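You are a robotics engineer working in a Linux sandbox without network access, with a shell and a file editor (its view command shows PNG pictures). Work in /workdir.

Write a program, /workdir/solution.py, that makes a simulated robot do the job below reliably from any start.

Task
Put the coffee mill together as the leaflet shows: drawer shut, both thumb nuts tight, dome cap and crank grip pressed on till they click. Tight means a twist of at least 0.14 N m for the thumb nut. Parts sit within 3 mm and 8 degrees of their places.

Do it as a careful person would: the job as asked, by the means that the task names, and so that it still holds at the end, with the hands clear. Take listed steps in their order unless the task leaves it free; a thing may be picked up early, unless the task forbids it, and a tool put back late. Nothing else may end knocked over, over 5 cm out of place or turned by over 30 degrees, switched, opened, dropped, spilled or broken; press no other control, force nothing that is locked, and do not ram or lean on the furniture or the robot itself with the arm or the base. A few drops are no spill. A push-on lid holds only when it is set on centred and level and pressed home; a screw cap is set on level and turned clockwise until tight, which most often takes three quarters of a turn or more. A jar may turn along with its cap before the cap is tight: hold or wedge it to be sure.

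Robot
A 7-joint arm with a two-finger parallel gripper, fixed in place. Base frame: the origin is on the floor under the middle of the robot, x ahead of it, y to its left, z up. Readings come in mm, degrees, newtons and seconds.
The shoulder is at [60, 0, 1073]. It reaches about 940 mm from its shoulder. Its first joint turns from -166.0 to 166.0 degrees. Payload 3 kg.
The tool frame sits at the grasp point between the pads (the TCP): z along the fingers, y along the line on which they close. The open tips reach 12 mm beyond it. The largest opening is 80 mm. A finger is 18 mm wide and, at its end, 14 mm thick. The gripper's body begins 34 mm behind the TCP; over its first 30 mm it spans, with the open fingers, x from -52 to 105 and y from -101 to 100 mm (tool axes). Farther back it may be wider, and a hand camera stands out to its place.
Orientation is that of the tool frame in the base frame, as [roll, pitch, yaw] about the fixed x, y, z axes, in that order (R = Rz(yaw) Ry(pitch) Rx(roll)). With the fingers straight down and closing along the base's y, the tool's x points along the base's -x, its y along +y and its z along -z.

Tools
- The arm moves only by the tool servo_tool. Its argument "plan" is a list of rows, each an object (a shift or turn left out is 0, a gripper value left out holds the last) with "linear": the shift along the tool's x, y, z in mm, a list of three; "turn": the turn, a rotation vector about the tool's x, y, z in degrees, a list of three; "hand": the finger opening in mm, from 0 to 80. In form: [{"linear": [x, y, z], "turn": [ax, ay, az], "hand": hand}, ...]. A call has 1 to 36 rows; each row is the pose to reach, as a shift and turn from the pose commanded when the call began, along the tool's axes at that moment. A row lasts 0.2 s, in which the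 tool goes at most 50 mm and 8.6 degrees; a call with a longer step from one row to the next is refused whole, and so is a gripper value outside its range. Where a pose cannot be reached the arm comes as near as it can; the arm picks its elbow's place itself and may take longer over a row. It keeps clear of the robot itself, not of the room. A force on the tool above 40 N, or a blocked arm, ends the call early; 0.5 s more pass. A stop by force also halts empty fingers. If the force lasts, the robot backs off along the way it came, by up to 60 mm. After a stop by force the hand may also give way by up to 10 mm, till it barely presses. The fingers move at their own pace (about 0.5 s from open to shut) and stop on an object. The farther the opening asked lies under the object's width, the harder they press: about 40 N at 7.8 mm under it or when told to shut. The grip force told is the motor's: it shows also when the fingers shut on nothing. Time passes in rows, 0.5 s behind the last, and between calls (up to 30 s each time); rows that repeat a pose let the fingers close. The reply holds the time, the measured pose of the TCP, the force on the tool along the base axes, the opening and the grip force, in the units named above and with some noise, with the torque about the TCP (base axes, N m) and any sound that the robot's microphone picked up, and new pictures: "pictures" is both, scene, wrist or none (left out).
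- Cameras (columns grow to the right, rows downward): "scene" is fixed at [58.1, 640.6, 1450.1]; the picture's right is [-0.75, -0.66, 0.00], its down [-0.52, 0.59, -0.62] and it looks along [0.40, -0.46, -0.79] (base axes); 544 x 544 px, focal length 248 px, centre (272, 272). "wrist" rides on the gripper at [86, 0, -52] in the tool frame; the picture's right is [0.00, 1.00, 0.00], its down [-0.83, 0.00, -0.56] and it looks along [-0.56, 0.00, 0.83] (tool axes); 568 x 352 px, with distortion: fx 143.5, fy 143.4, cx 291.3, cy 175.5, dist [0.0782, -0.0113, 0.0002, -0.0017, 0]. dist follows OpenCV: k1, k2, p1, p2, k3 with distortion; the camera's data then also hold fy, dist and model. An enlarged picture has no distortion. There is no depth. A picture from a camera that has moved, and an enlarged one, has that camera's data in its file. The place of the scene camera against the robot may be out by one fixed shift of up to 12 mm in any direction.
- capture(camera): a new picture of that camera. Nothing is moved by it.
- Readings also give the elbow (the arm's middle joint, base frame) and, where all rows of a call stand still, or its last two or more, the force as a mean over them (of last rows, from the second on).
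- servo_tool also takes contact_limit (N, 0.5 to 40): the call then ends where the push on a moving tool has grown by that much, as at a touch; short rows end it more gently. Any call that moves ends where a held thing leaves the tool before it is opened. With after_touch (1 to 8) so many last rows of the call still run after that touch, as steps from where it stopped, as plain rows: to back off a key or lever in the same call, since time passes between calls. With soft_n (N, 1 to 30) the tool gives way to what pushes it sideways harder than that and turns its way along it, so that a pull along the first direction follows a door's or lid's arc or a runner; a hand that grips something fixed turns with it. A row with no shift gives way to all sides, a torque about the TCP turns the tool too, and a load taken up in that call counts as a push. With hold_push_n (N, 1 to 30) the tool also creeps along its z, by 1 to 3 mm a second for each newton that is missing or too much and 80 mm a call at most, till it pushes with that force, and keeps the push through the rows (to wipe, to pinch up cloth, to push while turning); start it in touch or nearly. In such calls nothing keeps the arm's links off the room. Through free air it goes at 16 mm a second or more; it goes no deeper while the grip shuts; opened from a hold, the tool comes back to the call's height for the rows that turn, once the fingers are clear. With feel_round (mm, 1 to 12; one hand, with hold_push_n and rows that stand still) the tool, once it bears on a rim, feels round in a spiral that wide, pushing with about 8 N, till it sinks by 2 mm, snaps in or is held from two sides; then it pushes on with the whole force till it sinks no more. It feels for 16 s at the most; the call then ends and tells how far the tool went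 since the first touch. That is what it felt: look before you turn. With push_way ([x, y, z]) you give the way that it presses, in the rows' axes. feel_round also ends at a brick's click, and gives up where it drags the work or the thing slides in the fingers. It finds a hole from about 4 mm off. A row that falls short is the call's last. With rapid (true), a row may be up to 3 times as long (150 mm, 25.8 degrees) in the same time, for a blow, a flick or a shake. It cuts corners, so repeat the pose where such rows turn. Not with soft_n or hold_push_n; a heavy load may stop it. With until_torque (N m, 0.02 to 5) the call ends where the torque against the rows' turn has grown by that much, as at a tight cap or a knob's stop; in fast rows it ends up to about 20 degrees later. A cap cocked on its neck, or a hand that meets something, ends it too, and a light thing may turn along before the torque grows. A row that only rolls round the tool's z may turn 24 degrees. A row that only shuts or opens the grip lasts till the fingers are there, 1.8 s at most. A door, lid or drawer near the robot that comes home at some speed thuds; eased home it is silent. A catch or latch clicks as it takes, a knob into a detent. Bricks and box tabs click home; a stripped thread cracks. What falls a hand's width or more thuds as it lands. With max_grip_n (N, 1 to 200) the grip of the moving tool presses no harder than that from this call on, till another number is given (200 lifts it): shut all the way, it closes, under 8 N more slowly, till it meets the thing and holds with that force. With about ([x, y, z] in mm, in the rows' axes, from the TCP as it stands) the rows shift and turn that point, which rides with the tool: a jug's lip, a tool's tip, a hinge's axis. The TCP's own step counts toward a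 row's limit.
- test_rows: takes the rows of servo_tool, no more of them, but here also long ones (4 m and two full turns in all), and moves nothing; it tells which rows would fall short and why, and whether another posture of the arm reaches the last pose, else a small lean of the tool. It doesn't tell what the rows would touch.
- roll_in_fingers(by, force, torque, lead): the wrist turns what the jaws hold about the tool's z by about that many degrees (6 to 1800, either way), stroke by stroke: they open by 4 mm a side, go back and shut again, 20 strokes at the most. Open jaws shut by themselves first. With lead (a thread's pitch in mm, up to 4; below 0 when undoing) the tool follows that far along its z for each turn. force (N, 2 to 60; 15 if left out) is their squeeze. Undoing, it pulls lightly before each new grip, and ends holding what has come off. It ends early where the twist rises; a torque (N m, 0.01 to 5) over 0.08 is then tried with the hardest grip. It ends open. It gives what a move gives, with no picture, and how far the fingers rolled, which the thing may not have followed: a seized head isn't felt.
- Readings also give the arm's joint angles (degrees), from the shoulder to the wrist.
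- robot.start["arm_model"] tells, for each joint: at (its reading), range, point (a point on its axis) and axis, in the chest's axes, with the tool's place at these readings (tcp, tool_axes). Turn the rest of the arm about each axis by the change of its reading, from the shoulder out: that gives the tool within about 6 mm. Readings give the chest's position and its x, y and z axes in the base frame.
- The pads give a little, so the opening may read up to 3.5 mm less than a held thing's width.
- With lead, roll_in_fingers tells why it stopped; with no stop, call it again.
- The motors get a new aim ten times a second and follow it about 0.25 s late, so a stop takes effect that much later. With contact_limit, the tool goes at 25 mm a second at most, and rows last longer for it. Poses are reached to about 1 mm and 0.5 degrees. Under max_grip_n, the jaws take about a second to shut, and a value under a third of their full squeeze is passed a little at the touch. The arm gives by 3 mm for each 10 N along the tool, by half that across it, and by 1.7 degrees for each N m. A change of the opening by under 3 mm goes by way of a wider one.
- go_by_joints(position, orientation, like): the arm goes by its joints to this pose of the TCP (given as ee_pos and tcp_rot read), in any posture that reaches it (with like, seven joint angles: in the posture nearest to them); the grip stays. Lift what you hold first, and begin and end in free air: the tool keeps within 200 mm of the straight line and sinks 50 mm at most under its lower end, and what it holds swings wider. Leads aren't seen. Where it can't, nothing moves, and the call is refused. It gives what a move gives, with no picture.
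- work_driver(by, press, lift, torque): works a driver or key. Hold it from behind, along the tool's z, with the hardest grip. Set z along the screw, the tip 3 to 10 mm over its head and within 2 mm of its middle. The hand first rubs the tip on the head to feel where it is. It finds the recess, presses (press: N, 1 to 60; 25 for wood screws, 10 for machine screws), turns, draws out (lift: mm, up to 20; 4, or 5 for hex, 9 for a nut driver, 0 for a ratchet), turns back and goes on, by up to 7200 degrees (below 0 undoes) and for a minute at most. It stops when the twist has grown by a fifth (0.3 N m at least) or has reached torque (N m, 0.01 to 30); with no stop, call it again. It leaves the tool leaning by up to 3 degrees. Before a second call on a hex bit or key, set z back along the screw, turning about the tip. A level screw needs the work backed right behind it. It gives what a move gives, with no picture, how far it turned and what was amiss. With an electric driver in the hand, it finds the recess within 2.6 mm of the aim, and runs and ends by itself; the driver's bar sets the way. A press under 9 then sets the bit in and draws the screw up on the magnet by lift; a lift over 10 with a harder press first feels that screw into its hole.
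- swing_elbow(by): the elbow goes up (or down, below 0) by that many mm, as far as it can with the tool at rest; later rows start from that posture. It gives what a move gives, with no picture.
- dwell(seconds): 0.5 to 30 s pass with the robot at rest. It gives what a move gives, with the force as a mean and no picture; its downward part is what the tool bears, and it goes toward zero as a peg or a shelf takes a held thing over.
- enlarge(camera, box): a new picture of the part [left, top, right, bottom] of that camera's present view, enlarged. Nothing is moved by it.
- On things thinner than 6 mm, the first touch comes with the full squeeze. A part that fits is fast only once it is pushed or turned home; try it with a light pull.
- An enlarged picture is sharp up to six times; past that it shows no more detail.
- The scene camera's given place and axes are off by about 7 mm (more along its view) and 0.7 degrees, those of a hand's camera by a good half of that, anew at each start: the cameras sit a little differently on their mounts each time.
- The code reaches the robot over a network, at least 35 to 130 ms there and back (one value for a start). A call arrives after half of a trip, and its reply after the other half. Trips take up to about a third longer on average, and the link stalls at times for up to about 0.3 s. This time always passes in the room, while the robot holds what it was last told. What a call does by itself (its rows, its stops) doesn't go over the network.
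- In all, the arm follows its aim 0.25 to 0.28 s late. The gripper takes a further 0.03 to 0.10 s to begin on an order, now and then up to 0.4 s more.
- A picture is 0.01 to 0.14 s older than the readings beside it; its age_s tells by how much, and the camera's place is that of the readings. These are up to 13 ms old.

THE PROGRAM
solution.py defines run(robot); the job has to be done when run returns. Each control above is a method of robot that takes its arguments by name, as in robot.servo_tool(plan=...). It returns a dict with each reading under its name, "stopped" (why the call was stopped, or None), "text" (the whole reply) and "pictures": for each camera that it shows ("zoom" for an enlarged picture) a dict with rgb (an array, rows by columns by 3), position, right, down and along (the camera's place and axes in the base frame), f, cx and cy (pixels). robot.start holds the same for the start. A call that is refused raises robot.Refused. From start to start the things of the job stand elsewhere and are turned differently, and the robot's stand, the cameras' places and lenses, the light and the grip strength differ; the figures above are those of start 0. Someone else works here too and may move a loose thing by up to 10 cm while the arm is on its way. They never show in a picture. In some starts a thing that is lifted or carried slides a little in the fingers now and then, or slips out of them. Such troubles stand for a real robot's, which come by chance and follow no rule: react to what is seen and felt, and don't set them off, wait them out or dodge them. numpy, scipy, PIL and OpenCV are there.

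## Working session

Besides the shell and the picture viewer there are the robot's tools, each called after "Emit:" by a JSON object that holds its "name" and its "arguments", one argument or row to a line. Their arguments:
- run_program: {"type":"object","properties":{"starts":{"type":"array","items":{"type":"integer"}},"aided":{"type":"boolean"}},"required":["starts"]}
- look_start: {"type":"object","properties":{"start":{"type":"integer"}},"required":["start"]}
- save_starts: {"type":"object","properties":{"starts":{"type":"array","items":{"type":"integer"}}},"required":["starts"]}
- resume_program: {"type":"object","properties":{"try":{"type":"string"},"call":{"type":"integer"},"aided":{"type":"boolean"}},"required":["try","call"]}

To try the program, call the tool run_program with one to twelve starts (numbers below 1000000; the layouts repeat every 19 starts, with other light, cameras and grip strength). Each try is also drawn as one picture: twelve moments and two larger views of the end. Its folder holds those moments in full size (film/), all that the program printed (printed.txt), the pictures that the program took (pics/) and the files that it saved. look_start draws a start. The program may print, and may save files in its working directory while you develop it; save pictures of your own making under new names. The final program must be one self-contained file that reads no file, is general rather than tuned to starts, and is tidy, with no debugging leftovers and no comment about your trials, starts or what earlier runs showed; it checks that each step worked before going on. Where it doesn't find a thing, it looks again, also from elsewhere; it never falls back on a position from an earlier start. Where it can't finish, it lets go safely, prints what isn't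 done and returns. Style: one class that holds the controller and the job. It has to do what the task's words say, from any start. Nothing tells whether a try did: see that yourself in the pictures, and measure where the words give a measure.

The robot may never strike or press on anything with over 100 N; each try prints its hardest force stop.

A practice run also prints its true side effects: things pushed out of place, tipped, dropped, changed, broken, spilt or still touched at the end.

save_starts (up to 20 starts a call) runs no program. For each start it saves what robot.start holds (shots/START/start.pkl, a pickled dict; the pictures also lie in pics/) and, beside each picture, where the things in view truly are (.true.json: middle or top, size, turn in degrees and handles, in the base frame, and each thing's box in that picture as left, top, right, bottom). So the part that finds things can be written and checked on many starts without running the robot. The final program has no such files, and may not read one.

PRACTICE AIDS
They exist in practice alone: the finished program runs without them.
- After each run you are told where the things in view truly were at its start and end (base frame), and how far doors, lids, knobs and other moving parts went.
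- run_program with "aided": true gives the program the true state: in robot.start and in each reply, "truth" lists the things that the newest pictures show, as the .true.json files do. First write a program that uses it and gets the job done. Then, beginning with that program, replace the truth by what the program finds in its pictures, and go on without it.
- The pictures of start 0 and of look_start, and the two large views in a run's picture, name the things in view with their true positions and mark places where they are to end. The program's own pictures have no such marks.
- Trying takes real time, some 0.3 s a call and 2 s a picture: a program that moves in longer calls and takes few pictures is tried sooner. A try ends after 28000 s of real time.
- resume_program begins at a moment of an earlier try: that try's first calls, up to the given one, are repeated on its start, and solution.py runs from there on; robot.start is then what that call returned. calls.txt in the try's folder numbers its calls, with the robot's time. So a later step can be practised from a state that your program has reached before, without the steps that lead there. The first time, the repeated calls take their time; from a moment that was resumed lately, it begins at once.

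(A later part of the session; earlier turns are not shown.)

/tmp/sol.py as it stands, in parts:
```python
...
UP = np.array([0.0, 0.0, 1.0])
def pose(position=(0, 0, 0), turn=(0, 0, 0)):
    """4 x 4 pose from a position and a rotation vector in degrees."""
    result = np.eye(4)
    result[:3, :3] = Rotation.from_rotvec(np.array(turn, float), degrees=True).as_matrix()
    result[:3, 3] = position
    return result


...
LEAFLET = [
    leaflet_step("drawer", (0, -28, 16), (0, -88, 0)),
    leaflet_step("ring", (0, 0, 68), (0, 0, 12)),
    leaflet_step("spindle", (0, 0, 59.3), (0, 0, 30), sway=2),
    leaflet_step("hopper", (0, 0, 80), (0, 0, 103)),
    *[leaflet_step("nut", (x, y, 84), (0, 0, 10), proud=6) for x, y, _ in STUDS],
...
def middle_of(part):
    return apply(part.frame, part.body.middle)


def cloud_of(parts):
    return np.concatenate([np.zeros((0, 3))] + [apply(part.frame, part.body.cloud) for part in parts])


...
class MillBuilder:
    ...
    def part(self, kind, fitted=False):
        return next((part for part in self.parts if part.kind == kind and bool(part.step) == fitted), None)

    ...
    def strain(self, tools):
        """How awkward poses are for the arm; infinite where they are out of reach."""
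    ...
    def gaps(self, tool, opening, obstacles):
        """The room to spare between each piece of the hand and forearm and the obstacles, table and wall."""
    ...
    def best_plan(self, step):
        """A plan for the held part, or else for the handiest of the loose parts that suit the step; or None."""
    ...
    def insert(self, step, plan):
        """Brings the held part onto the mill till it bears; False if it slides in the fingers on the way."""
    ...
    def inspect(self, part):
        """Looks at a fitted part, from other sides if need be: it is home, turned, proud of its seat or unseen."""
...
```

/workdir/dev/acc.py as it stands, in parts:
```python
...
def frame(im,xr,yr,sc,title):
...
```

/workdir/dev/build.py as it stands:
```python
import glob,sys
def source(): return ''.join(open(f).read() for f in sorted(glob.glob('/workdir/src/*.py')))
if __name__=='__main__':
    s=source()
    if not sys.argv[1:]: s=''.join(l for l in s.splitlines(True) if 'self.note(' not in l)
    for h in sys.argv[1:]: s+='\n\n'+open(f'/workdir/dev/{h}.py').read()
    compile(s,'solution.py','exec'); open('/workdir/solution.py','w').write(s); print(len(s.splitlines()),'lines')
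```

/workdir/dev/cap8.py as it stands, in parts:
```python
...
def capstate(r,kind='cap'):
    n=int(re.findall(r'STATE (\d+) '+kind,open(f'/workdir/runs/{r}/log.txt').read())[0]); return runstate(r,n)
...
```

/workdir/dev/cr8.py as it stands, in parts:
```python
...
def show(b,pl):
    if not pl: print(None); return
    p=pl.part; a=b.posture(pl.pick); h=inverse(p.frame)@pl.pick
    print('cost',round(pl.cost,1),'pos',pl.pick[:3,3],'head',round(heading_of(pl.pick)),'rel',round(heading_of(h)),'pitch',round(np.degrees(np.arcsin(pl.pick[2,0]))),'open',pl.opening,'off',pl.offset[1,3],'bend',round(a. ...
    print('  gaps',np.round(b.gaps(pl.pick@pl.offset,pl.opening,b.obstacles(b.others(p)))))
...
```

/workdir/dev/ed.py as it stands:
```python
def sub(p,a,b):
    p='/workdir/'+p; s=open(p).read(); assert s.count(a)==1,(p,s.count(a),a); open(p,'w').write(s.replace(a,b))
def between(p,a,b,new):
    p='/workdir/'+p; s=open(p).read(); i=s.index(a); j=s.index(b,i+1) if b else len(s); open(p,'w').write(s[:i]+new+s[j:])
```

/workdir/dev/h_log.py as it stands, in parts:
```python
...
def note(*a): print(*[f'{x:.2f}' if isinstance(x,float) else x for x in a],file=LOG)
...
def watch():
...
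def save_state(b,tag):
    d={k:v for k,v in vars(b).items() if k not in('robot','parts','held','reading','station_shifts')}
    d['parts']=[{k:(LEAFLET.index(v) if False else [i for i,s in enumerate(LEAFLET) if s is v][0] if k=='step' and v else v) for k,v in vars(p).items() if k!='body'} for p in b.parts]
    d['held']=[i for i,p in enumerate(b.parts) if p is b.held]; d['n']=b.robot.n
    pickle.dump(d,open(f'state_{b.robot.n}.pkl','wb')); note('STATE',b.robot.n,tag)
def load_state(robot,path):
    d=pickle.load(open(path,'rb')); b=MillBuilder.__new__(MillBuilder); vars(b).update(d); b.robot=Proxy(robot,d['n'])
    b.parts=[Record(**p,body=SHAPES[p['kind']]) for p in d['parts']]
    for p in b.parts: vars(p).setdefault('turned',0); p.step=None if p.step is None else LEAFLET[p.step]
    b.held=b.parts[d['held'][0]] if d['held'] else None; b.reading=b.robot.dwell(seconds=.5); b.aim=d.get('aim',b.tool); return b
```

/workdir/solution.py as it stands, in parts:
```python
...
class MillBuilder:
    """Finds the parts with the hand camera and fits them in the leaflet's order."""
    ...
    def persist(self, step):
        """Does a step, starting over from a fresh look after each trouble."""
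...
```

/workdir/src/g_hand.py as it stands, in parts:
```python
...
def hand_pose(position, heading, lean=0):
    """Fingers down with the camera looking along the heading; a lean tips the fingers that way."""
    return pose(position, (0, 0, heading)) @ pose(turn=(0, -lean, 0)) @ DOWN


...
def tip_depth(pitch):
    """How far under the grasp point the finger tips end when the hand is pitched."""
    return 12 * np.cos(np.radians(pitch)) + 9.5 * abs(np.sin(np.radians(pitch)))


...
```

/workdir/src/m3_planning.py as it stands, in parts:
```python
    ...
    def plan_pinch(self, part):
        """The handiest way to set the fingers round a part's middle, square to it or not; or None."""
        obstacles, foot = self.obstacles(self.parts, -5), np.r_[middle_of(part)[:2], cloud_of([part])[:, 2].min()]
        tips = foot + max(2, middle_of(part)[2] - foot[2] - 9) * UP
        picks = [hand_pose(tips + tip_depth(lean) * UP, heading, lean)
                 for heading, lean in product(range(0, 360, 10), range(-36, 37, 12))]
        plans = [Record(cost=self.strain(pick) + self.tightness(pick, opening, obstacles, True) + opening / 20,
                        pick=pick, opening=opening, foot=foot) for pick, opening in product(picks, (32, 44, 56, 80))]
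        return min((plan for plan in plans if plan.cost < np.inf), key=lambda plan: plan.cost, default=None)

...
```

```bash
cd /workdir; cat src/m4_job.py
```

```text
    # ------------------------------------------------------------ handling

    def grip(self, plan):
        """Goes over a loose part, sees that it is still there, and shuts the fingers on it."""
        part, width = plan.part, HOLDS[plan.part.kind][0]
        hold = inverse(part.frame) @ plan.pick
        above = pose(max(40, cloud_of([part])[:, 2].max() - plan.pick[2, 3] + 30) * UP)
        self.unwind()
        self.set_fingers(plan.opening)
        self.travel(above @ plan.pick @ plan.offset)
        self.sight(part)
        self.move(above @ part.frame @ hold @ plan.offset)
        self.creep(part.frame @ hold @ plan.offset)
        floor = self.tool[2, 3] + 1.2 if self.reading["stopped"] else (part.frame @ hold @ plan.offset)[2, 3] - 1
        if plan.offset[1, 3]:
            self.ease_fingers(width + 2)
            part.frame = part.frame @ hold @ plan.offset @ inverse(hold)
        self.sight(part, 3)
        goal = part.frame @ hold
        goal[2, 3] = max(goal[2, 3], floor)
        self.home_in(goal)
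        for _ in range(2):
            if (goal - self.tool)[2, 3] > 0.5 or self.reading["ft_force"][2] > 1.8:
                self.rise(1)
        self.set_fingers(0)
        if not width - 4 < self.reading["opening"] < width + 2:
            self.set_fingers(max(width, self.reading["opening"]) + 7)
            raise RuntimeError(f"the fingers missed the {name_of(part.kind)}")
        miss = (inverse(self.tool) @ part.frame @ hold)[:3, 3]
        self.held, self.in_hand, self.sounds = part, pose(miss * (1, 0, 1)) @ inverse(hold), ""

    def pick_up(self, plan):
        self.grip(plan)
        self.move(moved(self.aim, 25 * UP), 5)
        self.check_hold()

    def let_go(self):
        part, self.held = self.held, None
        part.frame, part.hold = self.tool @ self.in_hand, inverse(self.in_hand)
        self.set_fingers(max(HOLDS[part.kind][0], self.reading["opening"]) + 8)
        return part

    def set_down(self, depth):
        """Lowers the held part till it bears, lets go and rises."""
        self.feel(moved(self.aim, -depth * UP), 8 if self.held.kind == "case" else 4, 1.5)
        self.let_go()
        self.rise(50)

    def fetch_out(self, part, sites):
        """Pinches a hemmed-in part by whichever sides the hand can reach and lays it in the open, to be found anew."""
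        pinch = self.plan_pinch(part)
        self.forget(part)
        require(pinch, f"the hand cannot get at the {name_of(part.kind)}")
        self.set_fingers(pinch.opening)
        self.travel(moved(pinch.pick, (2 * part.body.radius + 10) * UP))
        self.sight(part, np.inf)
        self.creep(pinch.pick)
        self.home_in(pinch.pick)
        self.ease_fingers(0)
        require(self.reading["opening"] > 3, f"the fingers missed the {name_of(part.kind)}")
        self.held, self.in_hand = part, inverse(self.tool) @ part.frame
        seats = [pose(spot, spin * UP) @ pose(-pinch.foot) @ part.frame
                 for spot, spin in product(self.open_spots(part, sites), range(0, 360, 30))]
        plan = seats and self.plan(part, seats, self.obstacles(self.others()), 30 * UP)
        if plan:
            self.rise(25)
            self.travel(moved(plan.place, 20 * UP))
        self.set_down(26 if plan else 0)

    def set_aside(self, part, sites=None):
        """Puts a part down in the open, where it is out of the case's way and can be gripped afresh."""
        sites = sites or [self.part("case").frame]
        plan = self.plan_aside(part, sites)
        if not self.held:
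            if not plan:
                self.fetch_out(part, sites)
                raise RuntimeError(f"the {name_of(part.kind)} had to be fetched out first")
            self.pick_up(plan)
            plan = self.plan_aside(part, sites)
        require(plan, f"there is no room to set the {name_of(part.kind)} down")
        self.travel(moved(plan.place, 20 * UP))
        self.set_down(26)
        part.frame, part.slack = plan.rest, STANDING
        if part.body.round and tilt(plan.seat) > 5:
            self.examine(part)
        else:
            self.sight(part)

    def site_case(self):
        """Turns and shifts the case to where the drawer can go in and the hand has room."""
        plan = self.plan_site()
        if plan:
            for part in plan.in_the_way:
                self.set_aside(part, plan.way[::8])
            self.grip(plan)
            way = [frame @ inverse(self.in_hand) for frame in plan.way]
            self.move(way[0], 3)
            require(self.follow(way), "the case met something")
            self.set_down((way[-1] - plan.place)[2, 3] + 3)
            plan.part.frame = plan.seat
            self.sight(plan.part)

    def pin_offset(self, step):
        """How far the tip of the crank's pin stands off the line over the grip's seat."""
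        crank, spot = self.part("crank", fitted=True), apply(self.part("case").frame, step.seat[:3, 3] + step.entry)
        seen = make_part("crank", crank.frame, (1, 1, 0.05, 0.1, 0.1, 3))
        track(seen, [self.look_at(spot + 25 * CORNERS)], self.others(crank), 3)
        return (apply(seen.frame, (CRANK_THROW, 0, seen.body.high[2])) - spot) * (1, 1, 0)

    def advance(self, goal, way, force):
        """Feels its way to a pose, going on after a graze; tells how far short of it the tool stays."""
        short = np.inf
        while True:
            free = self.feel(goal, force, 0.3 * force)
            before, short = short, (goal - self.tool)[:3, 3] @ way
            if free or short < 3 or before - short < 3:
                return short

    def insert(self, step, plan):
        """Brings the held part onto the mill till it bears; False if it slides in the fingers on the way."""
        case, force = self.part("case"), dict(drawer=3, grip=2).get(step.kind, 5)
        seat, out = inverse(case.frame) @ plan.seat, case.frame[:3, :3] @ unit(step.entry)
        entry = norm(step.entry) - DRAWER_LEFT_OUT * (step.kind == "drawer")

        def tool_at(distance, offset=0):
            return pose(out * distance + offset) @ case.frame @ seat @ inverse(self.in_hand)

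        for peck in apply(pose(turn=turn_onto(UP, out)), PECKS):
            self.travel(tool_at(entry + 10, 30 * UP))
            self.sight_mill()
            if not self.check_hold():
                return False
            self.creep(tool_at(entry + 6), 8)
            if not self.check_hold():
                return False
            if step.kind != "drawer":
                self.sight_mill()
            offset = peck + (self.pin_offset(step) if step.kind == "grip" else 0)
            self.move(tool_at(entry + 3, offset))
            short = self.advance(tool_at(-2, offset), -out, force) - 2
            self.note("short", step.kind, short, offset)
            if abs(short - step.proud) < min(4, 0.35 * (entry - step.proud)):
                return True
            self.move(tool_at(entry + 6, offset), 4)
        self.set_aside(plan.part)
        self.forget(plan.part)
        raise RuntimeError(f"the {name_of(step.kind)} does not go on")

    def put_on(self, step):
        """Fetches a part for the step and leaves it on the mill; it is gripped anew where a grasp does not serve."""
        for turn in range(10):
            if step.kind == "drawer" and not self.held:
                self.site_case()
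            for part in self.others():
                if part.kind == step.kind and part.body.round and part.doubtful and not self.held:
                    self.examine(part)
            plan = self.best_plan(step)
            if not plan or turn == 0 and max(self.strain(plan.place), self.strain(plan.pick) / 2.5) > AWKWARD:
                self.set_aside(plan.part if plan else self.held or self.part(step.kind))
            elif not self.held:
                self.pick_up(plan)
            elif self.insert(step, plan):
                part = self.let_go()
                part.step = step
                self.rise(50)
                return part
        raise RuntimeError(f"no grasp on the {name_of(step.kind)} serves")

    # ------------------------------------------------------------ fastening

    def shut(self, drawer):
        """Pushes the drawer's front home with a finger on each side of the knob."""
        case, lean = self.part("case"), np.degrees(np.arcsin(-drawer.hold[2, 0]))
        tips = (0, -49.5, HOLDS["drawer"][1][0] + 1 + tip_depth(lean))
        home = drawer.step.seat @ hand_pose(tips, 90 * np.sign(heading_of(drawer.hold)), lean)
        inward = case.frame[:3, 1]
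        start = pose((0, -DRAWER_LEFT_OUT - 12, 0)) @ home
        self.set_fingers(28)
        self.travel(moved(case.frame @ start, 40 * UP))
        self.creep(case.frame @ start)
        self.advance(moved(case.frame @ home, 3 * inward), inward, 3)
        self.note("shut", (case.frame @ home - self.tool)[:3, 3] @ inward)
        self.move(moved(self.aim, -8 * inward), 4)
        self.rise(70)

    def tighten(self, nut):
        """Runs a nut down in quick light strokes, then turns it slowly till it has twice borne the torque.

        Where the fingers slip first, less is asked, but still more than makes the nut tight."""
        case, step, torque, borne = self.part("case"), nut.step, NUT_TORQUE, 0
        width, height = HOLDS["nut"][0], HOLDS["nut"][1][0] + tip_depth(0)

        def next_stroke():
            headings = self.nut_stroke(step, case.frame, self.obstacles(self.others(nut)))
            require(len(headings) > 2, "there is no room to turn the thumb nut")
            return hand_pose(nut.frame[:3, 3] + height * UP, headings[0]), headings[0] - headings[-1]

        nut.frame, nut.slack = case.frame @ step.seat, STANDING
        nut.turned = min(nut.turned, 360 * step.proud / THREAD_PITCH)
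        self.set_fingers(width + 9)
        self.travel(moved(next_stroke()[0], 36 * UP))
        while borne < 2:
            to_go = step.proud - nut.turned / 360 * THREAD_PITCH
            require(to_go > -4, "the thumb nut does not get tight")
            nut.frame[2, 3] = (case.frame @ step.seat)[2, 3] + max(0, to_go)
            self.track_mill()
            self.sight(nut)
            start, span = next_stroke()
            self.creep(start)
            if to_go > 0.6:
                self.set_fingers(width - 3.5)
                self.twist(-span, 23)
            else:
                self.set_fingers(0)
                strain = np.mean([self.act("dwell", self.aim, seconds=0.5)["moment"][2] for _ in range(6)])
                self.twist(-span, 2.7, until_torque=float(max(0.1, torque - strain)))
            turned = wrap(heading_of(start) - heading_of(self.tool))
            nut.turned += turned
            if "torque" in str(self.reading["stopped"]):
                borne = 2 if borne and turned < 36 else 1
            elif borne or to_go < -0.2:
                torque = max(torque - 0.02, LEAST_NUT_TORQUE)
            self.note("stroke", to_go, turned, borne, self.reading["moment"][2], self.reading["finger_force"])
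            self.set_fingers(width + 9)
            require(self.twist(turned, 23), "the hand met something on its way")
        self.rise(40)

    def point(self, crank):
        """Swings the crank to the side that the leaflet shows, by nearly shutting the fingers astride its arm."""
        seat, obstacles = self.part("case").frame @ crank.step.seat @ CRANK_SAG, self.obstacles(self.others(crank))
        tools = [hand_pose(apply(seat, (36, 0, 11)), bearing(seat[:3, 0]) + turn) for turn in (0, 180)]
        costs = [self.strain(tool) + self.tightness(tool, 60, obstacles) for tool in tools]
        require(min(costs) < np.inf, "there is no room to swing the crank")
        self.set_fingers(60)
        self.travel(moved(tools[np.argmin(costs)], 50 * UP))
        self.creep(tools[np.argmin(costs)], 2)
        self.ease_fingers(14)
        self.set_fingers(30)
        self.rise(50)

    def press(self, part):
        """Presses on a part's top with the shut finger tips, by and by harder, till it clicks or is plainly home."""
        spot = apply(self.part("case").frame @ part.step.seat, (part.body.high[2] + tip_depth(0) + 4) * UP)
        tool = next(iter(self.poses_over(spot, heading_of(self.aim), 0, self.others(part))), None)
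        require(tool is not None, "there is no room for the hand over the mill")
        self.set_fingers(0)
        self.travel(moved(tool, 15 * UP))
        self.feel(tool, 2, 1)
        rest = self.act("dwell", self.aim, seconds=1)["mean force"][2]
        for _ in range(35):
            self.follow([moved(self.aim, -0.4 * UP)] * 2)
            self.note("push", (self.tool - tool)[2, 3] + 4, self.reading["mean force"][2] - rest, self.sounds)
            if "snap" in self.sounds or self.reading["mean force"][2] - rest > PRESS_FORCE:
                break
        self.sounds = ""
        self.move(moved(self.aim, 10 * UP), 1.5)
        self.rise(30)

    def inspect(self, part):
        """Looks at a fitted part, from other sides if need be: it is home, turned, proud of its seat or unseen."""
        case, step, verdict = self.part("case"), part.step, "unseen"
        spot, heading = apply(case.frame, step.seat[:3, 3] + 0.6 * step.entry), heading_of(self.aim)
        spot[2] = cloud_of([case] + [other for other in self.parts if other.step])[:, 2].max() + 35
        slack = (step.sway / 2, step.sway / 2, 1.5, 1, 1, 4) if step.entry[2] else STANDING
        out, span = case.frame[:3, :3] @ unit(step.entry), range(1 - step.sway, step.sway)
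        shifts = apply(pose(turn=turn_onto(UP, out)), lattice(span, span, np.arange(-2, 25, 0.6)))
        self.set_fingers(80)
        for tool in self.poses_over(spot, heading if step.entry[2] else bearing(case.frame[:3, 1]), 80, self.parts)[:4]:
            self.travel(tool)
            self.sight_mill()
            seat = min(self.seats(step, case.frame), key=lambda seat: norm(turn_between(seat, part.frame)))
            seat = seat @ CRANK_SAG if part.kind == "crank" else seat
            guesses = [make_part(part.kind, moved(seat, turn=yaw * UP), slack)
                       for yaw in (range(-21, 22, 3) if part.kind == "crank" else [0])]
            views, others = [self.look_at(cloud_of(guesses))], self.others(part)
            seen = max(guesses, key=lambda guess: slide(guess, views, others, shifts))
            track(seen, views, others, 1)
            shift, turn = (seen.frame - seat)[:3, 3], turn_between(seat, seen.frame)
            self.note("inspect", step.kind, seen.score, case.frame[:3, :3].T @ shift, turn)
            if seen.score > SURE:
                placed = shift @ out < 2.5 and norm(np.cross(shift, out)) < step.sway + 1.5 and norm(turn[:2]) < 5
                part.frame = moved(seat, turn=turn * UP) if placed else seen.frame
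                verdict = "home" if placed and abs(turn[2]) < 4 else "turned" if placed else "proud"
                if placed:
                    break
        return verdict

    # ------------------------------------------------------------ the job

    def do_step(self, step):
        """Does what is left to do of one step of the leaflet, and checks it."""
        part = next((part for part in self.parts if part.step is step), None)
        if not part:
            if not self.part(step.kind):
                self.survey([step.kind])
            part = self.put_on(step)
        fasten = dict(drawer=self.shut, nut=self.tighten, cap=self.press, grip=self.press).get(part.kind)
        if fasten and (not part.home or part.kind == "cap"):
            fasten(part)
        verdict = self.inspect(part)
        if verdict == "turned" and part.kind == "crank":
            self.point(part)
            verdict = self.inspect(part)
        if verdict == "proud" and not fasten:
            part.step = None
        part.home = verdict == "home" and not (part.kind == "cap" and "pop" in self.sounds)
        require(part.home, f"the {name_of(part.kind)} does not sit as it should")

    def recover(self):
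        """Backs off from whatever went wrong, and looks the table over anew."""
        if self.held and self.held.kind == "case":
            self.forget(self.held)
            self.set_down(50)
        if not self.held:
            self.set_fingers(self.reading["opening"] + 8)
        with suppress(RuntimeError):
            self.feel(moved(self.aim, 30 * UP), 15, 4)
        self.unwind()
        self.survey(["case"])

    def take_bearings(self):
        """Finds the table and the parts on it."""
        for camera in ("scene", "wrist", "wrist"):
            try:
                self.locate_table(camera)
                self.first_survey()
                if self.missing():
                    self.survey(["case"])
                return
            except (RuntimeError, self.robot.Refused) as trouble:
                print(f"Looking round: {trouble}.")
        raise RuntimeError("the work is not to be found")

    def persist(self, step):
        """Does a step, starting over from a fresh look after each trouble."""
        for attempt in range(ATTEMPTS):
            try:
                if attempt:
                    self.recover()
                return self.do_step(step)
            except (RuntimeError, self.robot.Refused) as trouble:
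                print(f"Fitting the {name_of(step.kind)}: {trouble}.")
        raise RuntimeError(f"{ATTEMPTS} attempts failed")

    def withdraw(self):
        """Leaves the hand empty and clear of the work."""
        with suppress(RuntimeError, self.robot.Refused):
            if self.held and self.held.kind != "case":
                self.set_aside(self.held)
        with suppress(RuntimeError, self.robot.Refused):
            if self.held:
                self.set_down(self.tool[2, 3] - self.table.frame[2, 3])
            self.set_fingers(self.reading["opening"] + 8)
            self.feel(moved(self.aim, 60 * UP), 15, 4)

    def build(self):
        """Follows the leaflet. The cap is pressed again at the end, since pressing the grip can lever it loose."""
        to_do = LEAFLET + [step for kind in ("crank", "cap", "drawer") for step in LEAFLET if step.kind == kind]
        try:
            self.take_bearings()
            while to_do:
                self.persist(to_do[0])
                to_do.pop(0)
            print("The coffee mill is put together.")
        except (RuntimeError, LookupError, self.robot.Refused) as trouble:
            left = [step for step in LEAFLET if not any(part.step is step and part.home for part in self.parts)]
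            print(f"Stopped: {trouble}. Not done: {', '.join(name_of(step.kind) for step in left) or 'the checks'}.")
        finally:
            self.withdraw()


def run(robot):
    MillBuilder(robot).build()
```

```bash
cd /workdir; export OMP_NUM_THREADS=1 OPENBLAS_NUM_THREADS=1; cat dev/cr8.py; cat > /tmp/d.py <<'E'
import sys; sys.path.insert(0,'/workdir/dev')
from cr8 import *
b=capstate('044_start581','drawer'); c=b.part('case'); c.frame=pose((417,300,c.frame[2,3]),3*UP); show(b,b.best_plan(LEAFLET[0]))
E
timeout 200 python3 /tmp/d.py
```

```text
import sys; sys.path.insert(0,'/workdir/dev')
from cap8 import *
def show(b,pl):
    if not pl: print(None); return
    p=pl.part; a=b.posture(pl.pick); h=inverse(p.frame)@pl.pick
    print('cost',round(pl.cost,1),'pos',pl.pick[:3,3],'head',round(heading_of(pl.pick)),'rel',round(heading_of(h)),'pitch',round(np.degrees(np.arcsin(pl.pick[2,0]))),'open',pl.opening,'off',pl.offset[1,3],'bend',round(a.bend),'twist',round(a.twist),round(b.wrist_twist(pl.pick)),'stretch',round(float(a.stretch)))
    print('  gaps',np.round(b.gaps(pl.pick@pl.offset,pl.opening,b.obstacles(b.others(p)))))
if __name__=='__main__':
  b=capstate('040_start407','crank'); c=b.part('case'); print(c.frame[:3,3],bearing(c.frame[:3,0]))
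  ch=pose((428,286,c.frame[2,3]),139*UP)@inverse(c.frame)
  for p in b.parts:
    if p.step or p.kind=='case': p.frame=ch@p.frame
  st=[s for s in LEAFLET if s.kind=='crank'][0]; p=b.part('crank')
  for f in (p.frame,pose((578.8,357.8,p.frame[2,3]),-79*UP)):
    p.frame=f; show(b,b.best_plan(st))
    try: show(b,b.plan_aside(p,[c.frame]))
    except RuntimeError as e: print(e)
  sheet([top(b)],1)
cost 22.3 pos [140.78 536.67 774.07] head 73 rel 90 pitch 0 open 80 off -8.25 bend 23 twist -53 -53 stretch 464
  gaps [61. 98. 40. 40. 47. 49. 11. 11. 75. 78. 96.  2. 60. 28. 28. 28. 28. 28.]
```

```bash
cd /workdir; export OMP_NUM_THREADS=1 OPENBLAS_NUM_THREADS=1; cat src/g_hand.py; cat > /tmp/d.py <<'E'
import sys; sys.path.insert(0,'/workdir/dev')
from cr8 import *
b=capstate('044_start586','stock'); p=b.part('ring'); print(p.frame, p.body.low,p.body.high)
obstacles, foot = b.obstacles(b.parts, -5), np.r_[middle_of(p)[:2], cloud_of([p])[:, 2].min()]
res=[]
t=time.time()
for up in (2,):
  tips = foot + max(up, middle_of(p)[2] - foot[2] - 9) * UP
  for heading, lean, roll in product(range(0, 360, 10), range(-48, 49, 12),(-24,-12,0,12,24)):
    T=hand_pose(tips + (tip_depth(lean)+abs(roll)/4) * UP, heading, lean)@pose(turn=(roll,0,0))
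    s=b.strain(T)
    if s==np.inf: continue
    for op in (32,44,56):
        g=b.gaps(T,op,obstacles); res.append((round(g.min(),1),int(g.argmin()),heading,lean,roll,op,round(float(s),1)))
print(time.time()-t)
res.sort(reverse=True)
for r in res[:20]: print(r)
print()
for r in [r for r in res if r[4]==0][:8]: print(r)
E
timeout 200 python3 /tmp/d.py
```

```text
# ---------------------------------------------------------------- the hand

DOWN = pose(turn=(0, 180, 0))


def hand_pose(position, heading, lean=0):
    """Fingers down with the camera looking along the heading; a lean tips the fingers that way."""
    return pose(position, (0, 0, heading)) @ pose(turn=(0, -lean, 0)) @ DOWN


def heading_of(tools):
    """How far tools are turned about the upright, whatever their lean."""
    axes = tools @ DOWN
    return np.degrees(np.arctan2(axes[..., 1, 0] - axes[..., 0, 1], axes[..., 0, 0] + axes[..., 1, 1]))


# Boxes in the tool's frame as x, y and z spans, with the gap that each is to keep.
FINGER_BOXES = [(-9.5, 9.5, 0, 14, -8, 12, 1.5), (-10, 10, 0, 21, -17, -8, 2), (-11, 11, 8, 27, -37, -17, 2)]
BODY_BOXES = [(-21, 21, -102, 102, -55, -34, 3), (-30, 30, -102, 102, -100, -55, 3), (-53, -20, -20, 20, -90, -44, 3),
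              (76, 106, -16, 16, -82, -50, 6), (20, 90, -8, 8, -110, -68, 4), (-48, 48, -130, 108, -155, -100, 6),
              (-60, 60, -60, 60, -290, -155, 8)]
CORNERS = lattice((-1, 1), (-1, 1), (-1, 1))
UPPER_ARM, FOREARM, FOREARM_SET, WRIST_OFFSET, HAND_LENGTH = 326.6, 392.8, np.radians(12.1), 88, 207
ARM_LENGTH, ARM_RADIUS = 713, 72


@cache
def hand_boxes(opening):
    """Middles, half sizes and gaps of the hand's boxes; the two finger tips come first."""
    rows = np.array([row for row in FINGER_BOXES for _ in range(2)] + BODY_BOXES, float)
    middles, halves = (rows[:, 1:6:2] + rows[:, :6:2]) / 2, (rows[:, 1:6:2] - rows[:, :6:2]) / 2
    middles[:6, 1] = (middles[:6, 1] + opening / 2) * ([1, -1] * 3)
    return middles, halves, rows[:, 6]


def box_distances(points, middles, halves):
    """For each box, the distance of the nearest point."""
    outside = np.maximum(np.abs(np.ascontiguousarray(points.T) - middles[..., None]) - halves[..., None], 0)
    return np.sqrt(np.einsum("bkn,bkn->bn", outside, outside).min(1, initial=1e4))


def tip_depth(pitch):
    """How far under the grasp point the finger tips end when the hand is pitched."""
    return 12 * np.cos(np.radians(pitch)) + 9.5 * abs(np.sin(np.radians(pitch)))


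@cache
def holds_on(kind, fine):
    """Tool poses, in a part's frame, that grip it across its width; the fine set has shallow and off-centre ones."""
    spots = [(*revolve(offset, 0, np.radians(spin))[:2], spin)
             for spin in range(0, 360, 5 if fine else 15) for offset in ((0, -4, 4) if fine else (0,))]
    if kind == "drawer":
        spots = [(0, -31, 90), (0, -31, -90)]
    if kind == "case":
        spots = [(*revolve(39.7, 0, np.radians(side))[:2], side + spin)
                 for side in range(0, 360, 90) for spin in (-90, 90)]
    floors = [floor + rise for floor in HOLDS[kind][1] for rise in sorted({0, fine * SHALLOW.get(kind, 0)})]
    return np.array([hand_pose((x, y, floor + max(3, tip_depth(pitch))), spin, pitch)
                     for (x, y, spin), floor, pitch in product(spots, floors, range(-180, 180, 6))])


def grasps(part, fine):
    """Tool poses from which the part can be gripped as it lies, with the tips clear of its support."""
    tools = part.frame @ pose(turn=bearing(part.frame[2, :3]) * part.body.round * UP) @ holds_on(part.kind, fine)
    tools = tools[(tools[:, 2, 2] < -0.65) & (np.abs(tools[:, 2, 1]) < 0.45)]
    middles, halves, _ = hand_boxes(HOLDS[part.kind][0] + 12)
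    tips = (middles[:2, None] + CORNERS * halves[0]).reshape(-1, 3) @ tools[:, 2, :3].T + tools[:, 2, 3]
    rises = np.maximum(0, cloud_of([part])[:, 2].min() + 1 - tips.min(0))
    tools[:, 2, 3] += rises
    return tools[rises < 9]


def gap_round(body, frame, obstacles):
    """The distance from the box round a body to the nearest obstacle."""
    local = apply(inverse(frame), obstacles)
    return box_distances(local, body.middle[None], (body.high - body.low) / 2)[0]


def in_drawer_way(points):
    """Which points, given in the case's frame, lie where the drawer has to pass."""
    return (np.abs(points - (0, -125, 60)) < (34, 62, 45)).all(1)


[[ -0.01   0.61   0.79 625.17]
 [  0.01  -0.79   0.61 520.25]
 [  1.     0.01   0.   758.57]
 [  0.     0.     0.     1.  ]] [-18.94 -18.94   0.  ] [18.94 18.94 21.  ]
3.6016488075256348
(np.float64(-1.1), 11, 0, 12, -24, 56, 3.8)
(np.float64(-1.5), 1, 0, 12, -24, 44, 3.8)
(np.float64(-1.5), 0, 0, 12, -24, 32, 3.8)
(np.float64(-2.0), 13, 20, 24, 0, 56, 2.6)
(np.float64(-2.0), 13, 20, 24, 0, 44, 2.6)
(np.float64(-2.0), 13, 20, 24, 0, 32, 2.6)
(np.float64(-2.7), 13, 10, 24, -12, 56, 4.7)
(np.float64(-2.7), 13, 10, 24, -12, 44, 4.7)
(np.float64(-2.7), 13, 10, 24, -12, 32, 4.7)
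(np.float64(-3.0), 7, 30, 24, 24, 56, 2.8)
(np.float64(-3.0), 7, 30, 24, 24, 44, 2.8)
(np.float64(-3.0), 7, 30, 24, 24, 32, 2.8)
(np.float64(-3.6), 9, 30, 24, 12, 56, 2.2)
(np.float64(-3.6), 9, 30, 24, 12, 44, 2.2)
(np.float64(-3.6), 9, 30, 24, 12, 32, 2.2)
(np.float64(-4.1), 11, 30, 12, 12, 56, 1.8)
(np.float64(-4.1), 11, 30, 12, 12, 44, 1.8)
(np.float64(-4.1), 11, 30, 12, 12, 32, 1.8)
(np.float64(-5.7), 11, 10, 24, 0, 56, 2.0)
(np.float64(-5.7), 11, 10, 24, 0, 44, 2.0)

(np.float64(-2.0), 13, 20, 24, 0, 56, 2.6)
(np.float64(-2.0), 13, 20, 24, 0, 44, 2.6)
(np.float64(-2.0), 13, 20, 24, 0, 32, 2.6)
(np.float64(-5.7), 11, 10, 24, 0, 56, 2.0)
(np.float64(-5.7), 11, 10, 24, 0, 44, 2.0)
(np.float64(-5.7), 11, 10, 24, 0, 32, 2.0)
(np.float64(-6.0), 11, 200, -36, 0, 56, 8.0)
(np.float64(-6.0), 11, 200, -36, 0, 44, 8.0)
```

```bash
cd /workdir; export OMP_NUM_THREADS=1 OPENBLAS_NUM_THREADS=1; cat > /tmp/d.py <<'E'
import sys; sys.path.insert(0,'/workdir/dev')
from cr8 import *
b=capstate('044_start586','stock'); p=b.part('ring')
obstacles, foot = b.obstacles(b.parts, -5), np.r_[middle_of(p)[:2], cloud_of([p])[:, 2].min()]
res=[]
t=time.time()
for up in (9,4):
  tips = foot + max(2, middle_of(p)[2] - foot[2] - up) * UP
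  for heading, lean in product(range(0, 360, 5), range(-48, 49, 6)):
    T=hand_pose(tips + (tip_depth(lean)) * UP, heading, lean)
    s=b.strain(T)
    if s==np.inf: continue
    for op in (32,44,56):
        g=b.gaps(T,op,obstacles); res.append((round(float(g.min()),1),int(g.argmin()),heading,lean,up,op,round(float(s),1)))
print(time.time()-t)
res.sort(reverse=True)
for r in res[:30]: print(r)
E
timeout 200 python3 /tmp/d.py
```

```text
6.490243196487427
(2.2, 13, 20, 24, 4, 56, 2.5)
(2.1, 11, 15, 24, 4, 56, 2.1)
(-0.2, 11, 20, 18, 9, 56, 1.5)
(-0.2, 11, 20, 18, 4, 56, 1.5)
(-0.5, 1, 20, 24, 4, 44, 2.5)
(-0.5, 1, 20, 18, 9, 44, 1.5)
(-0.5, 1, 20, 18, 4, 44, 1.5)
(-0.7, 13, 15, 24, 9, 56, 2.2)
(-0.7, 9, 25, 18, 4, 56, 1.5)
(-0.7, 9, 25, 18, 4, 44, 1.5)
(-0.7, 1, 15, 24, 9, 44, 2.2)
(-0.7, 1, 15, 24, 4, 44, 2.1)
(-0.9, 9, 25, 18, 9, 56, 1.5)
(-0.9, 9, 25, 18, 9, 44, 1.5)
(-1.5, 0, 25, 18, 9, 32, 1.5)
(-1.5, 0, 25, 18, 4, 32, 1.5)
(-1.5, 0, 20, 24, 4, 32, 2.5)
(-1.5, 0, 20, 18, 9, 32, 1.5)
(-1.5, 0, 20, 18, 4, 32, 1.5)
(-1.5, 0, 15, 24, 9, 32, 2.2)
(-1.5, 0, 15, 24, 4, 32, 2.1)
(-2.0, 13, 20, 24, 9, 56, 2.6)
(-2.0, 13, 20, 24, 9, 44, 2.6)
(-2.0, 13, 20, 24, 9, 32, 2.6)
(-2.7, 11, 25, 12, 9, 56, 1.0)
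(-2.7, 11, 25, 12, 9, 44, 1.0)
(-2.7, 11, 25, 12, 9, 32, 1.0)
(-2.7, 11, 25, 12, 4, 56, 1.0)
(-2.7, 11, 25, 12, 4, 44, 1.0)
(-2.7, 11, 25, 12, 4, 32, 1.0)
```

```bash
cd /workdir; export OMP_NUM_THREADS=1 OPENBLAS_NUM_THREADS=1; python3 - <<'E'
import sys; sys.path.insert(0,'dev')
from ed import *
import inspect; print(inspect.signature(sub))
E
cat dev/h_log.py 2>/dev/null || find . -name "h_log*" | head; ls; ls -d */044* ; grep -n "Fitting" */044_start586/printed.txt | head; wc -l */044_start586/calls.txt
```

```text
(p, a, b)
import pickle,time,traceback,os
np.set_printoptions(precision=2,suppress=True,linewidth=220)
LOG=open('log.txt','w',buffering=1)
TN={'coffee mill case':'case','burr ring':'ring','mill spindle':'spindle','bean hopper':'hopper','spindle sleeve':'sleeve','setting wheel':'wheel','mill crank':'crank','mill drawer':'drawer','thumb nut':'nut','dome cap':'cap','crank grip':'grip','parts block':'block'}
def note(*a): print(*[f'{x:.2f}' if isinstance(x,float) else x for x in a],file=LOG)
MillBuilder.note=staticmethod(note)
class Proxy:
    def __init__(s,robot,n=0): s.r=robot; s.n=n; s.start=robot.start; s.Refused=robot.Refused; s.truth=[]
    def __getattr__(s,k):
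        def call(**kw):
            r=getattr(s.r,k)(**kw); s.n+=1
            if r.get('truth'): s.truth=r['truth']
            LAST.n,LAST.truth=s.n,s.truth
            if k not in('enlarge','capture','test_rows'):
                note(' ',s.n,k,len(kw.get('plan',())),{a:b for a,b in kw.items() if a not in('plan','position','orientation','like')} or '',r['clock'],r['ee_pos'],'F',r['ft_force'],'M',r['moment'][2],'o',r['opening'],'q',*np.rint(r['joint angles']).astype(int),str(r['stopped'] or '').replace('the force on the tool changed by as much as was asked','TOUCH').replace('stopped in ','')[:200],'HEARD '+str(r['heard']) if r.get('heard') else '','LEANT' if 'leant' in r['text'] else '')
            elif r.get('heard'): note(' ',s.n,k,'HEARD',r['heard'])
            return r
        return call
LAST=Record(n=0,truth=[],view=None)
def keep(tag,v,**k):
    v=dict(vars(v)); v.pop('tones'); v['rgb']=cv2.imencode('.png',v['rgb'])[1]; v['cover']=[(o.kind,o.frame) for o in v['cover']]
    pickle.dump(dict(tag=tag,n=LAST.n,view=v,truth=LAST.truth,**k),open('looks.pkl','ab'))
def watch():
    zm=MillBuilder.zoom
    def zoom(b,*a): LAST.view=zm(b,*a); return LAST.view
    MillBuilder.zoom=zoom
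    g=globals(); tr=g['track']
    def track(part,views,others,*a):
        f=part.frame; ok=tr(part,views,others,*a)
        if len(views)==1: keep('track',views[0],kind=part.kind,before=f,after=part.frame,slack=part.slack,others=[(o.kind,o.frame) for o in others],score=part.score)
        note('   track',LAST.n,part.kind,len(views),ok,float(part.score),(part.frame-f)[:3,3],turn_between(f,part.frame)); return ok
    g['track']=track
    ch=MillBuilder.check_hold
    def check_hold(b,*a):
        f=b.in_hand; r=ch(b,*a); p=b.load()[0]; keep('hold',LAST.view,kind=p.kind,before=f,after=b.in_hand,tool=b.tool)
        t=[x for x in b.robot.truth if TN.get(x['name'])==p.kind and 'centre' in x]; t=min(t,key=lambda x:norm(middle_of(p)-x['centre'])) if t else None
        note('   hold',b.robot.n,p.kind,float(b.held.score),(b.in_hand-f)[:3,3],turn_between(f,b.in_hand),*(['true-est',t['centre']-middle_of(p),'tilt',t.get('tilt'),float(tilt(p.frame))] if t else [])); return r
    MillBuilder.check_hold=check_hold
def save_state(b,tag):
    d={k:v for k,v in vars(b).items() if k not in('robot','parts','held','reading','station_shifts')}
    d['parts']=[{k:(LEAFLET.index(v) if False else [i for i,s in enumerate(LEAFLET) if s is v][0] if k=='step' and v else v) for k,v in vars(p).items() if k!='body'} for p in b.parts]
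    d['held']=[i for i,p in enumerate(b.parts) if p is b.held]; d['n']=b.robot.n
    pickle.dump(d,open(f'state_{b.robot.n}.pkl','wb')); note('STATE',b.robot.n,tag)
def load_state(robot,path):
    d=pickle.load(open(path,'rb')); b=MillBuilder.__new__(MillBuilder); vars(b).update(d); b.robot=Proxy(robot,d['n'])
    b.parts=[Record(**p,body=SHAPES[p['kind']]) for p in d['parts']]
    for p in b.parts: vars(p).setdefault('turned',0); p.step=None if p.step is None else LEAFLET[p.step]
    b.held=b.parts[d['held'][0]] if d['held'] else None; b.reading=b.robot.dwell(seconds=.5); b.aim=d.get('aim',b.tool); return b
dev
pics
runs
shots
solution.py
src
start0
runs/044_start581
runs/044_start582
runs/044_start583
runs/044_start584
runs/044_start585
runs/044_start586
runs/044_start587
runs/044_start588
runs/044_start592
runs/044_start595
runs/044_start616
runs/044_start635
1:Fitting the burr ring: the burr ring left the fingers.
2:Fitting the burr ring: the hand cannot get at the burr ring.
3:Fitting the burr ring: the hand cannot get at the burr ring.
4:Fitting the burr ring: the hand cannot get at the burr ring.
5:Fitting the burr ring: the hand cannot get at the burr ring.
418 runs/044_start586/calls.txt
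```

```bash
cd /workdir; cat dev/h_a.py dev/h_few.py; ls dev/h_*; ls runs/044_start586; grep -n "STATE" runs/044_start586/log.txt; cat dev/h_res*.py | head -60
```

```text
def run(robot):
    watch(); b=MillBuilder(Proxy(robot)); ds=MillBuilder.do_step; ts=MillBuilder.take_stock
    def do_step(b,step):
        save_state(b,step.kind)
        try: return ds(b,step)
        except Exception as e: note('TROUBLE',b.robot.n,step.kind,repr(e),' < '.join(f.name for f in traceback.extract_tb(e.__traceback__)[:1:-1])); raise
    def take_stock(b,views):
        ts(b,views); note('STOCK',b.robot.n,*[f'{p.kind[:3]} {p.score:.2f}'+(f'/t{tilt(p.frame):.0f}' if tilt(p.frame)>5 else '') for p in b.parts if not p.step],'MISSING' if b.missing() else '',*b.missing())
        if len(b.shunned)+len(b.missing()) or any(tilt(p.frame)>45 for p in b.parts):
            pickle.dump([{**{k:x for k,x in vars(v).items() if k!='tones'},'rgb':cv2.imencode('.png',v.rgb)[1],'cover':[(o.kind,o.frame) for o in v.cover]} for v in views],open(f'views_{b.robot.n}.pkl','wb')); save_state(b,'stock')
    MillBuilder.do_step=do_step; MillBuilder.take_stock=take_stock
    try: b.build()
    except Exception as e: note(traceback.format_exc()); print(repr(e))
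    b.robot.capture(camera='wrist'); note('END',[(TN[t['name']],t['centre'],t['yaw'],t['tilt']) for t in b.robot.truth if t['name'] in TN])
ATTEMPTS=5
dev/h_a.py
dev/h_b.py
dev/h_drop.py
dev/h_ex.py
dev/h_few.py
dev/h_log.py
dev/h_nut.py
dev/h_survey.py
dev/h_tip.py
dev/h_tip2.py
calls.txt
film
film.png
log.txt
looks.pkl
pics
printed.txt
solution.py
state_121.pkl
state_205.pkl
state_272.pkl
state_345.pkl
state_415.pkl
state_64.pkl
views_205.pkl
views_272.pkl
views_345.pkl
views_415.pkl
14:STATE 64 drawer
78:STATE 121 ring
127:STATE 205 stock
128:STATE 205 ring
161:STATE 272 stock
162:STATE 272 ring
198:STATE 345 stock
199:STATE 345 ring
232:STATE 415 stock
233:STATE 415 ringcat: 'dev/h_res*.py': No such file or directory
```

```bash
cd /workdir; export OMP_NUM_THREADS=1 OPENBLAS_NUM_THREADS=1; python3 - <<'E'
import sys; sys.path.insert(0,'dev')
from ed import *
p='src/m3_planning.py'
s=open(p).read()
s=s.replace("tips = foot + max(2, middle_of(part)[2] - foot[2] - 9) * UP","tips = foot + max(2, middle_of(part)[2] - foot[2] - 8) * UP")
s=s.replace("product(range(0, 360, 10), range(-36, 37, 12))]","product(range(0, 360, 5), range(-42, 43, 6))]")
open(p,'w').write(s)
E
cat > dev/h_res.py <<'E'
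def run(robot):
    watch(); b=load_state(robot,'/workdir/runs/044_start586/state_205.pkl')
    ds=MillBuilder.do_step
    def do_step(b,step):
        save_state(b,step.kind)
        try: return ds(b,step)
        except Exception as e: note('TROUBLE',b.robot.n,step.kind,repr(e),' < '.join(f.name for f in traceback.extract_tb(e.__traceback__)[:1:-1])); raise
    MillBuilder.do_step=do_step
    try: b.persist(LEAFLET[1])
    except Exception as e: note(traceback.format_exc()); print(repr(e))
ATTEMPTS=3
E
python3 dev/build.py h_log h_res; cat > /tmp/d.py <<'E'
import sys; sys.path.insert(0,'/workdir/dev')
from cr8 import *
print(LEAFLET[1].kind)
b=capstate('044_start586','stock'); p=b.part('ring'); t=time.time(); q=b.plan_pinch(p); print(time.time()-t); q.part=p; q.offset=np.eye(4); show(b,q)
E
python3 /tmp/d.py; tail -3 solution.py
```

```text
2055 lines
ring
8.407702684402466
cost 10.6 pos [633.46 526.68 764.94] head 20 rel 156 pitch -18 open 80 off 0.0 bend 27 twist -80 -68 stretch 652
  gaps [29. 14. 28. 12. 30. 12.  6.  8. 20.  8. 19. -0. 17.  3. 28. 28. 20. 28.]
    try: b.persist(LEAFLET[1])
    except Exception as e: note(traceback.format_exc()); print(repr(e))
ATTEMPTS=3
```

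Emit:
{"name": "resume_program", "arguments": {
  "try": "044_start586",
  "call": 205
}}

```text
start 586: the program ran to its end; ended at 286 s after 12 calls; force stops 0; side effects: none; picture: runs/045_start586/film.png
truly, at the start (base frame, mm): coffee mill case middle [662.0, 283.0, 787.0], turned -63.0 degrees; burr ring middle [611.0, 509.0, 750.0], turned -107.0 degrees; mill spindle middle [540.0, 455.0, 807.0], turned -41.0 degrees; bean hopper middle [781.0, 154.0, 769.0], turned 121.0 degrees; spindle sleeve middle [342.0, 327.0, 746.0], turned 56.0 degrees; setting wheel middle [474.0, 436.0, 758.0], turned -175.0 degrees; mill crank middle [683.0, 32.0, 750.0], turned -144.0 degrees; mill drawer middle [282.0, 427.0, 758.0], turned -93.0 degrees; thumb nut middle [464.0, 169.0, 749.0], turned -179.0 degrees; thumb nut middle [565.0, 165.0, 749.0], turned -60.0 degrees; dome cap middle [598.0, 426.0, 748.0], turned -48.0 degrees; crank grip middle [538.0, 616.0, 759.0], turned 44.0 degrees
truly, at the end (base frame, mm): coffee mill case middle [583.0, 282.0, 787.0], turned -73.0 degrees; burr ring middle [634.0, 526.0, 759.0], turned -52.0 degrees; bean hopper middle [781.0, 154.0, 769.0], turned 121.0 degrees; spindle sleeve middle [342.0, 327.0, 746.0], turned 56.0 degrees; dome cap middle [598.0, 426.0, 748.0], turned -48.0 degrees; crank grip middle [538.0, 616.0, 759.0], turned 44.0 degrees; parts block middle [479.0, 468.0, 747.0], turned -41.0 degrees; leaflet middle [846.0, 341.0, 888.0], turned -45.0 degrees; rack post middle [293.0, 697.0, 813.0], turned -45.0 degrees; cup peg middle [251.0, 654.0, 787.0], turned -45.0 degrees; peg block middle [230.0, 675.0, 750.0], turned -45.0 degrees; cup peg middle [209.0, 612.0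, 787.0], turned -45.0 degrees; rack post middle [251.0, 739.0, 813.0], turned -45.0 degrees
truly, parts that move: light switch rocker turns from -7 (shut) to 7 (open) degrees: 7 at the start, 7 to 7 on the way, 7 at the end
Fitting the burr ring: the rows must be a list of 1 to 36 entries.
AttributeError("'MillBuilder' object has no attribute 'station_shifts'")
```

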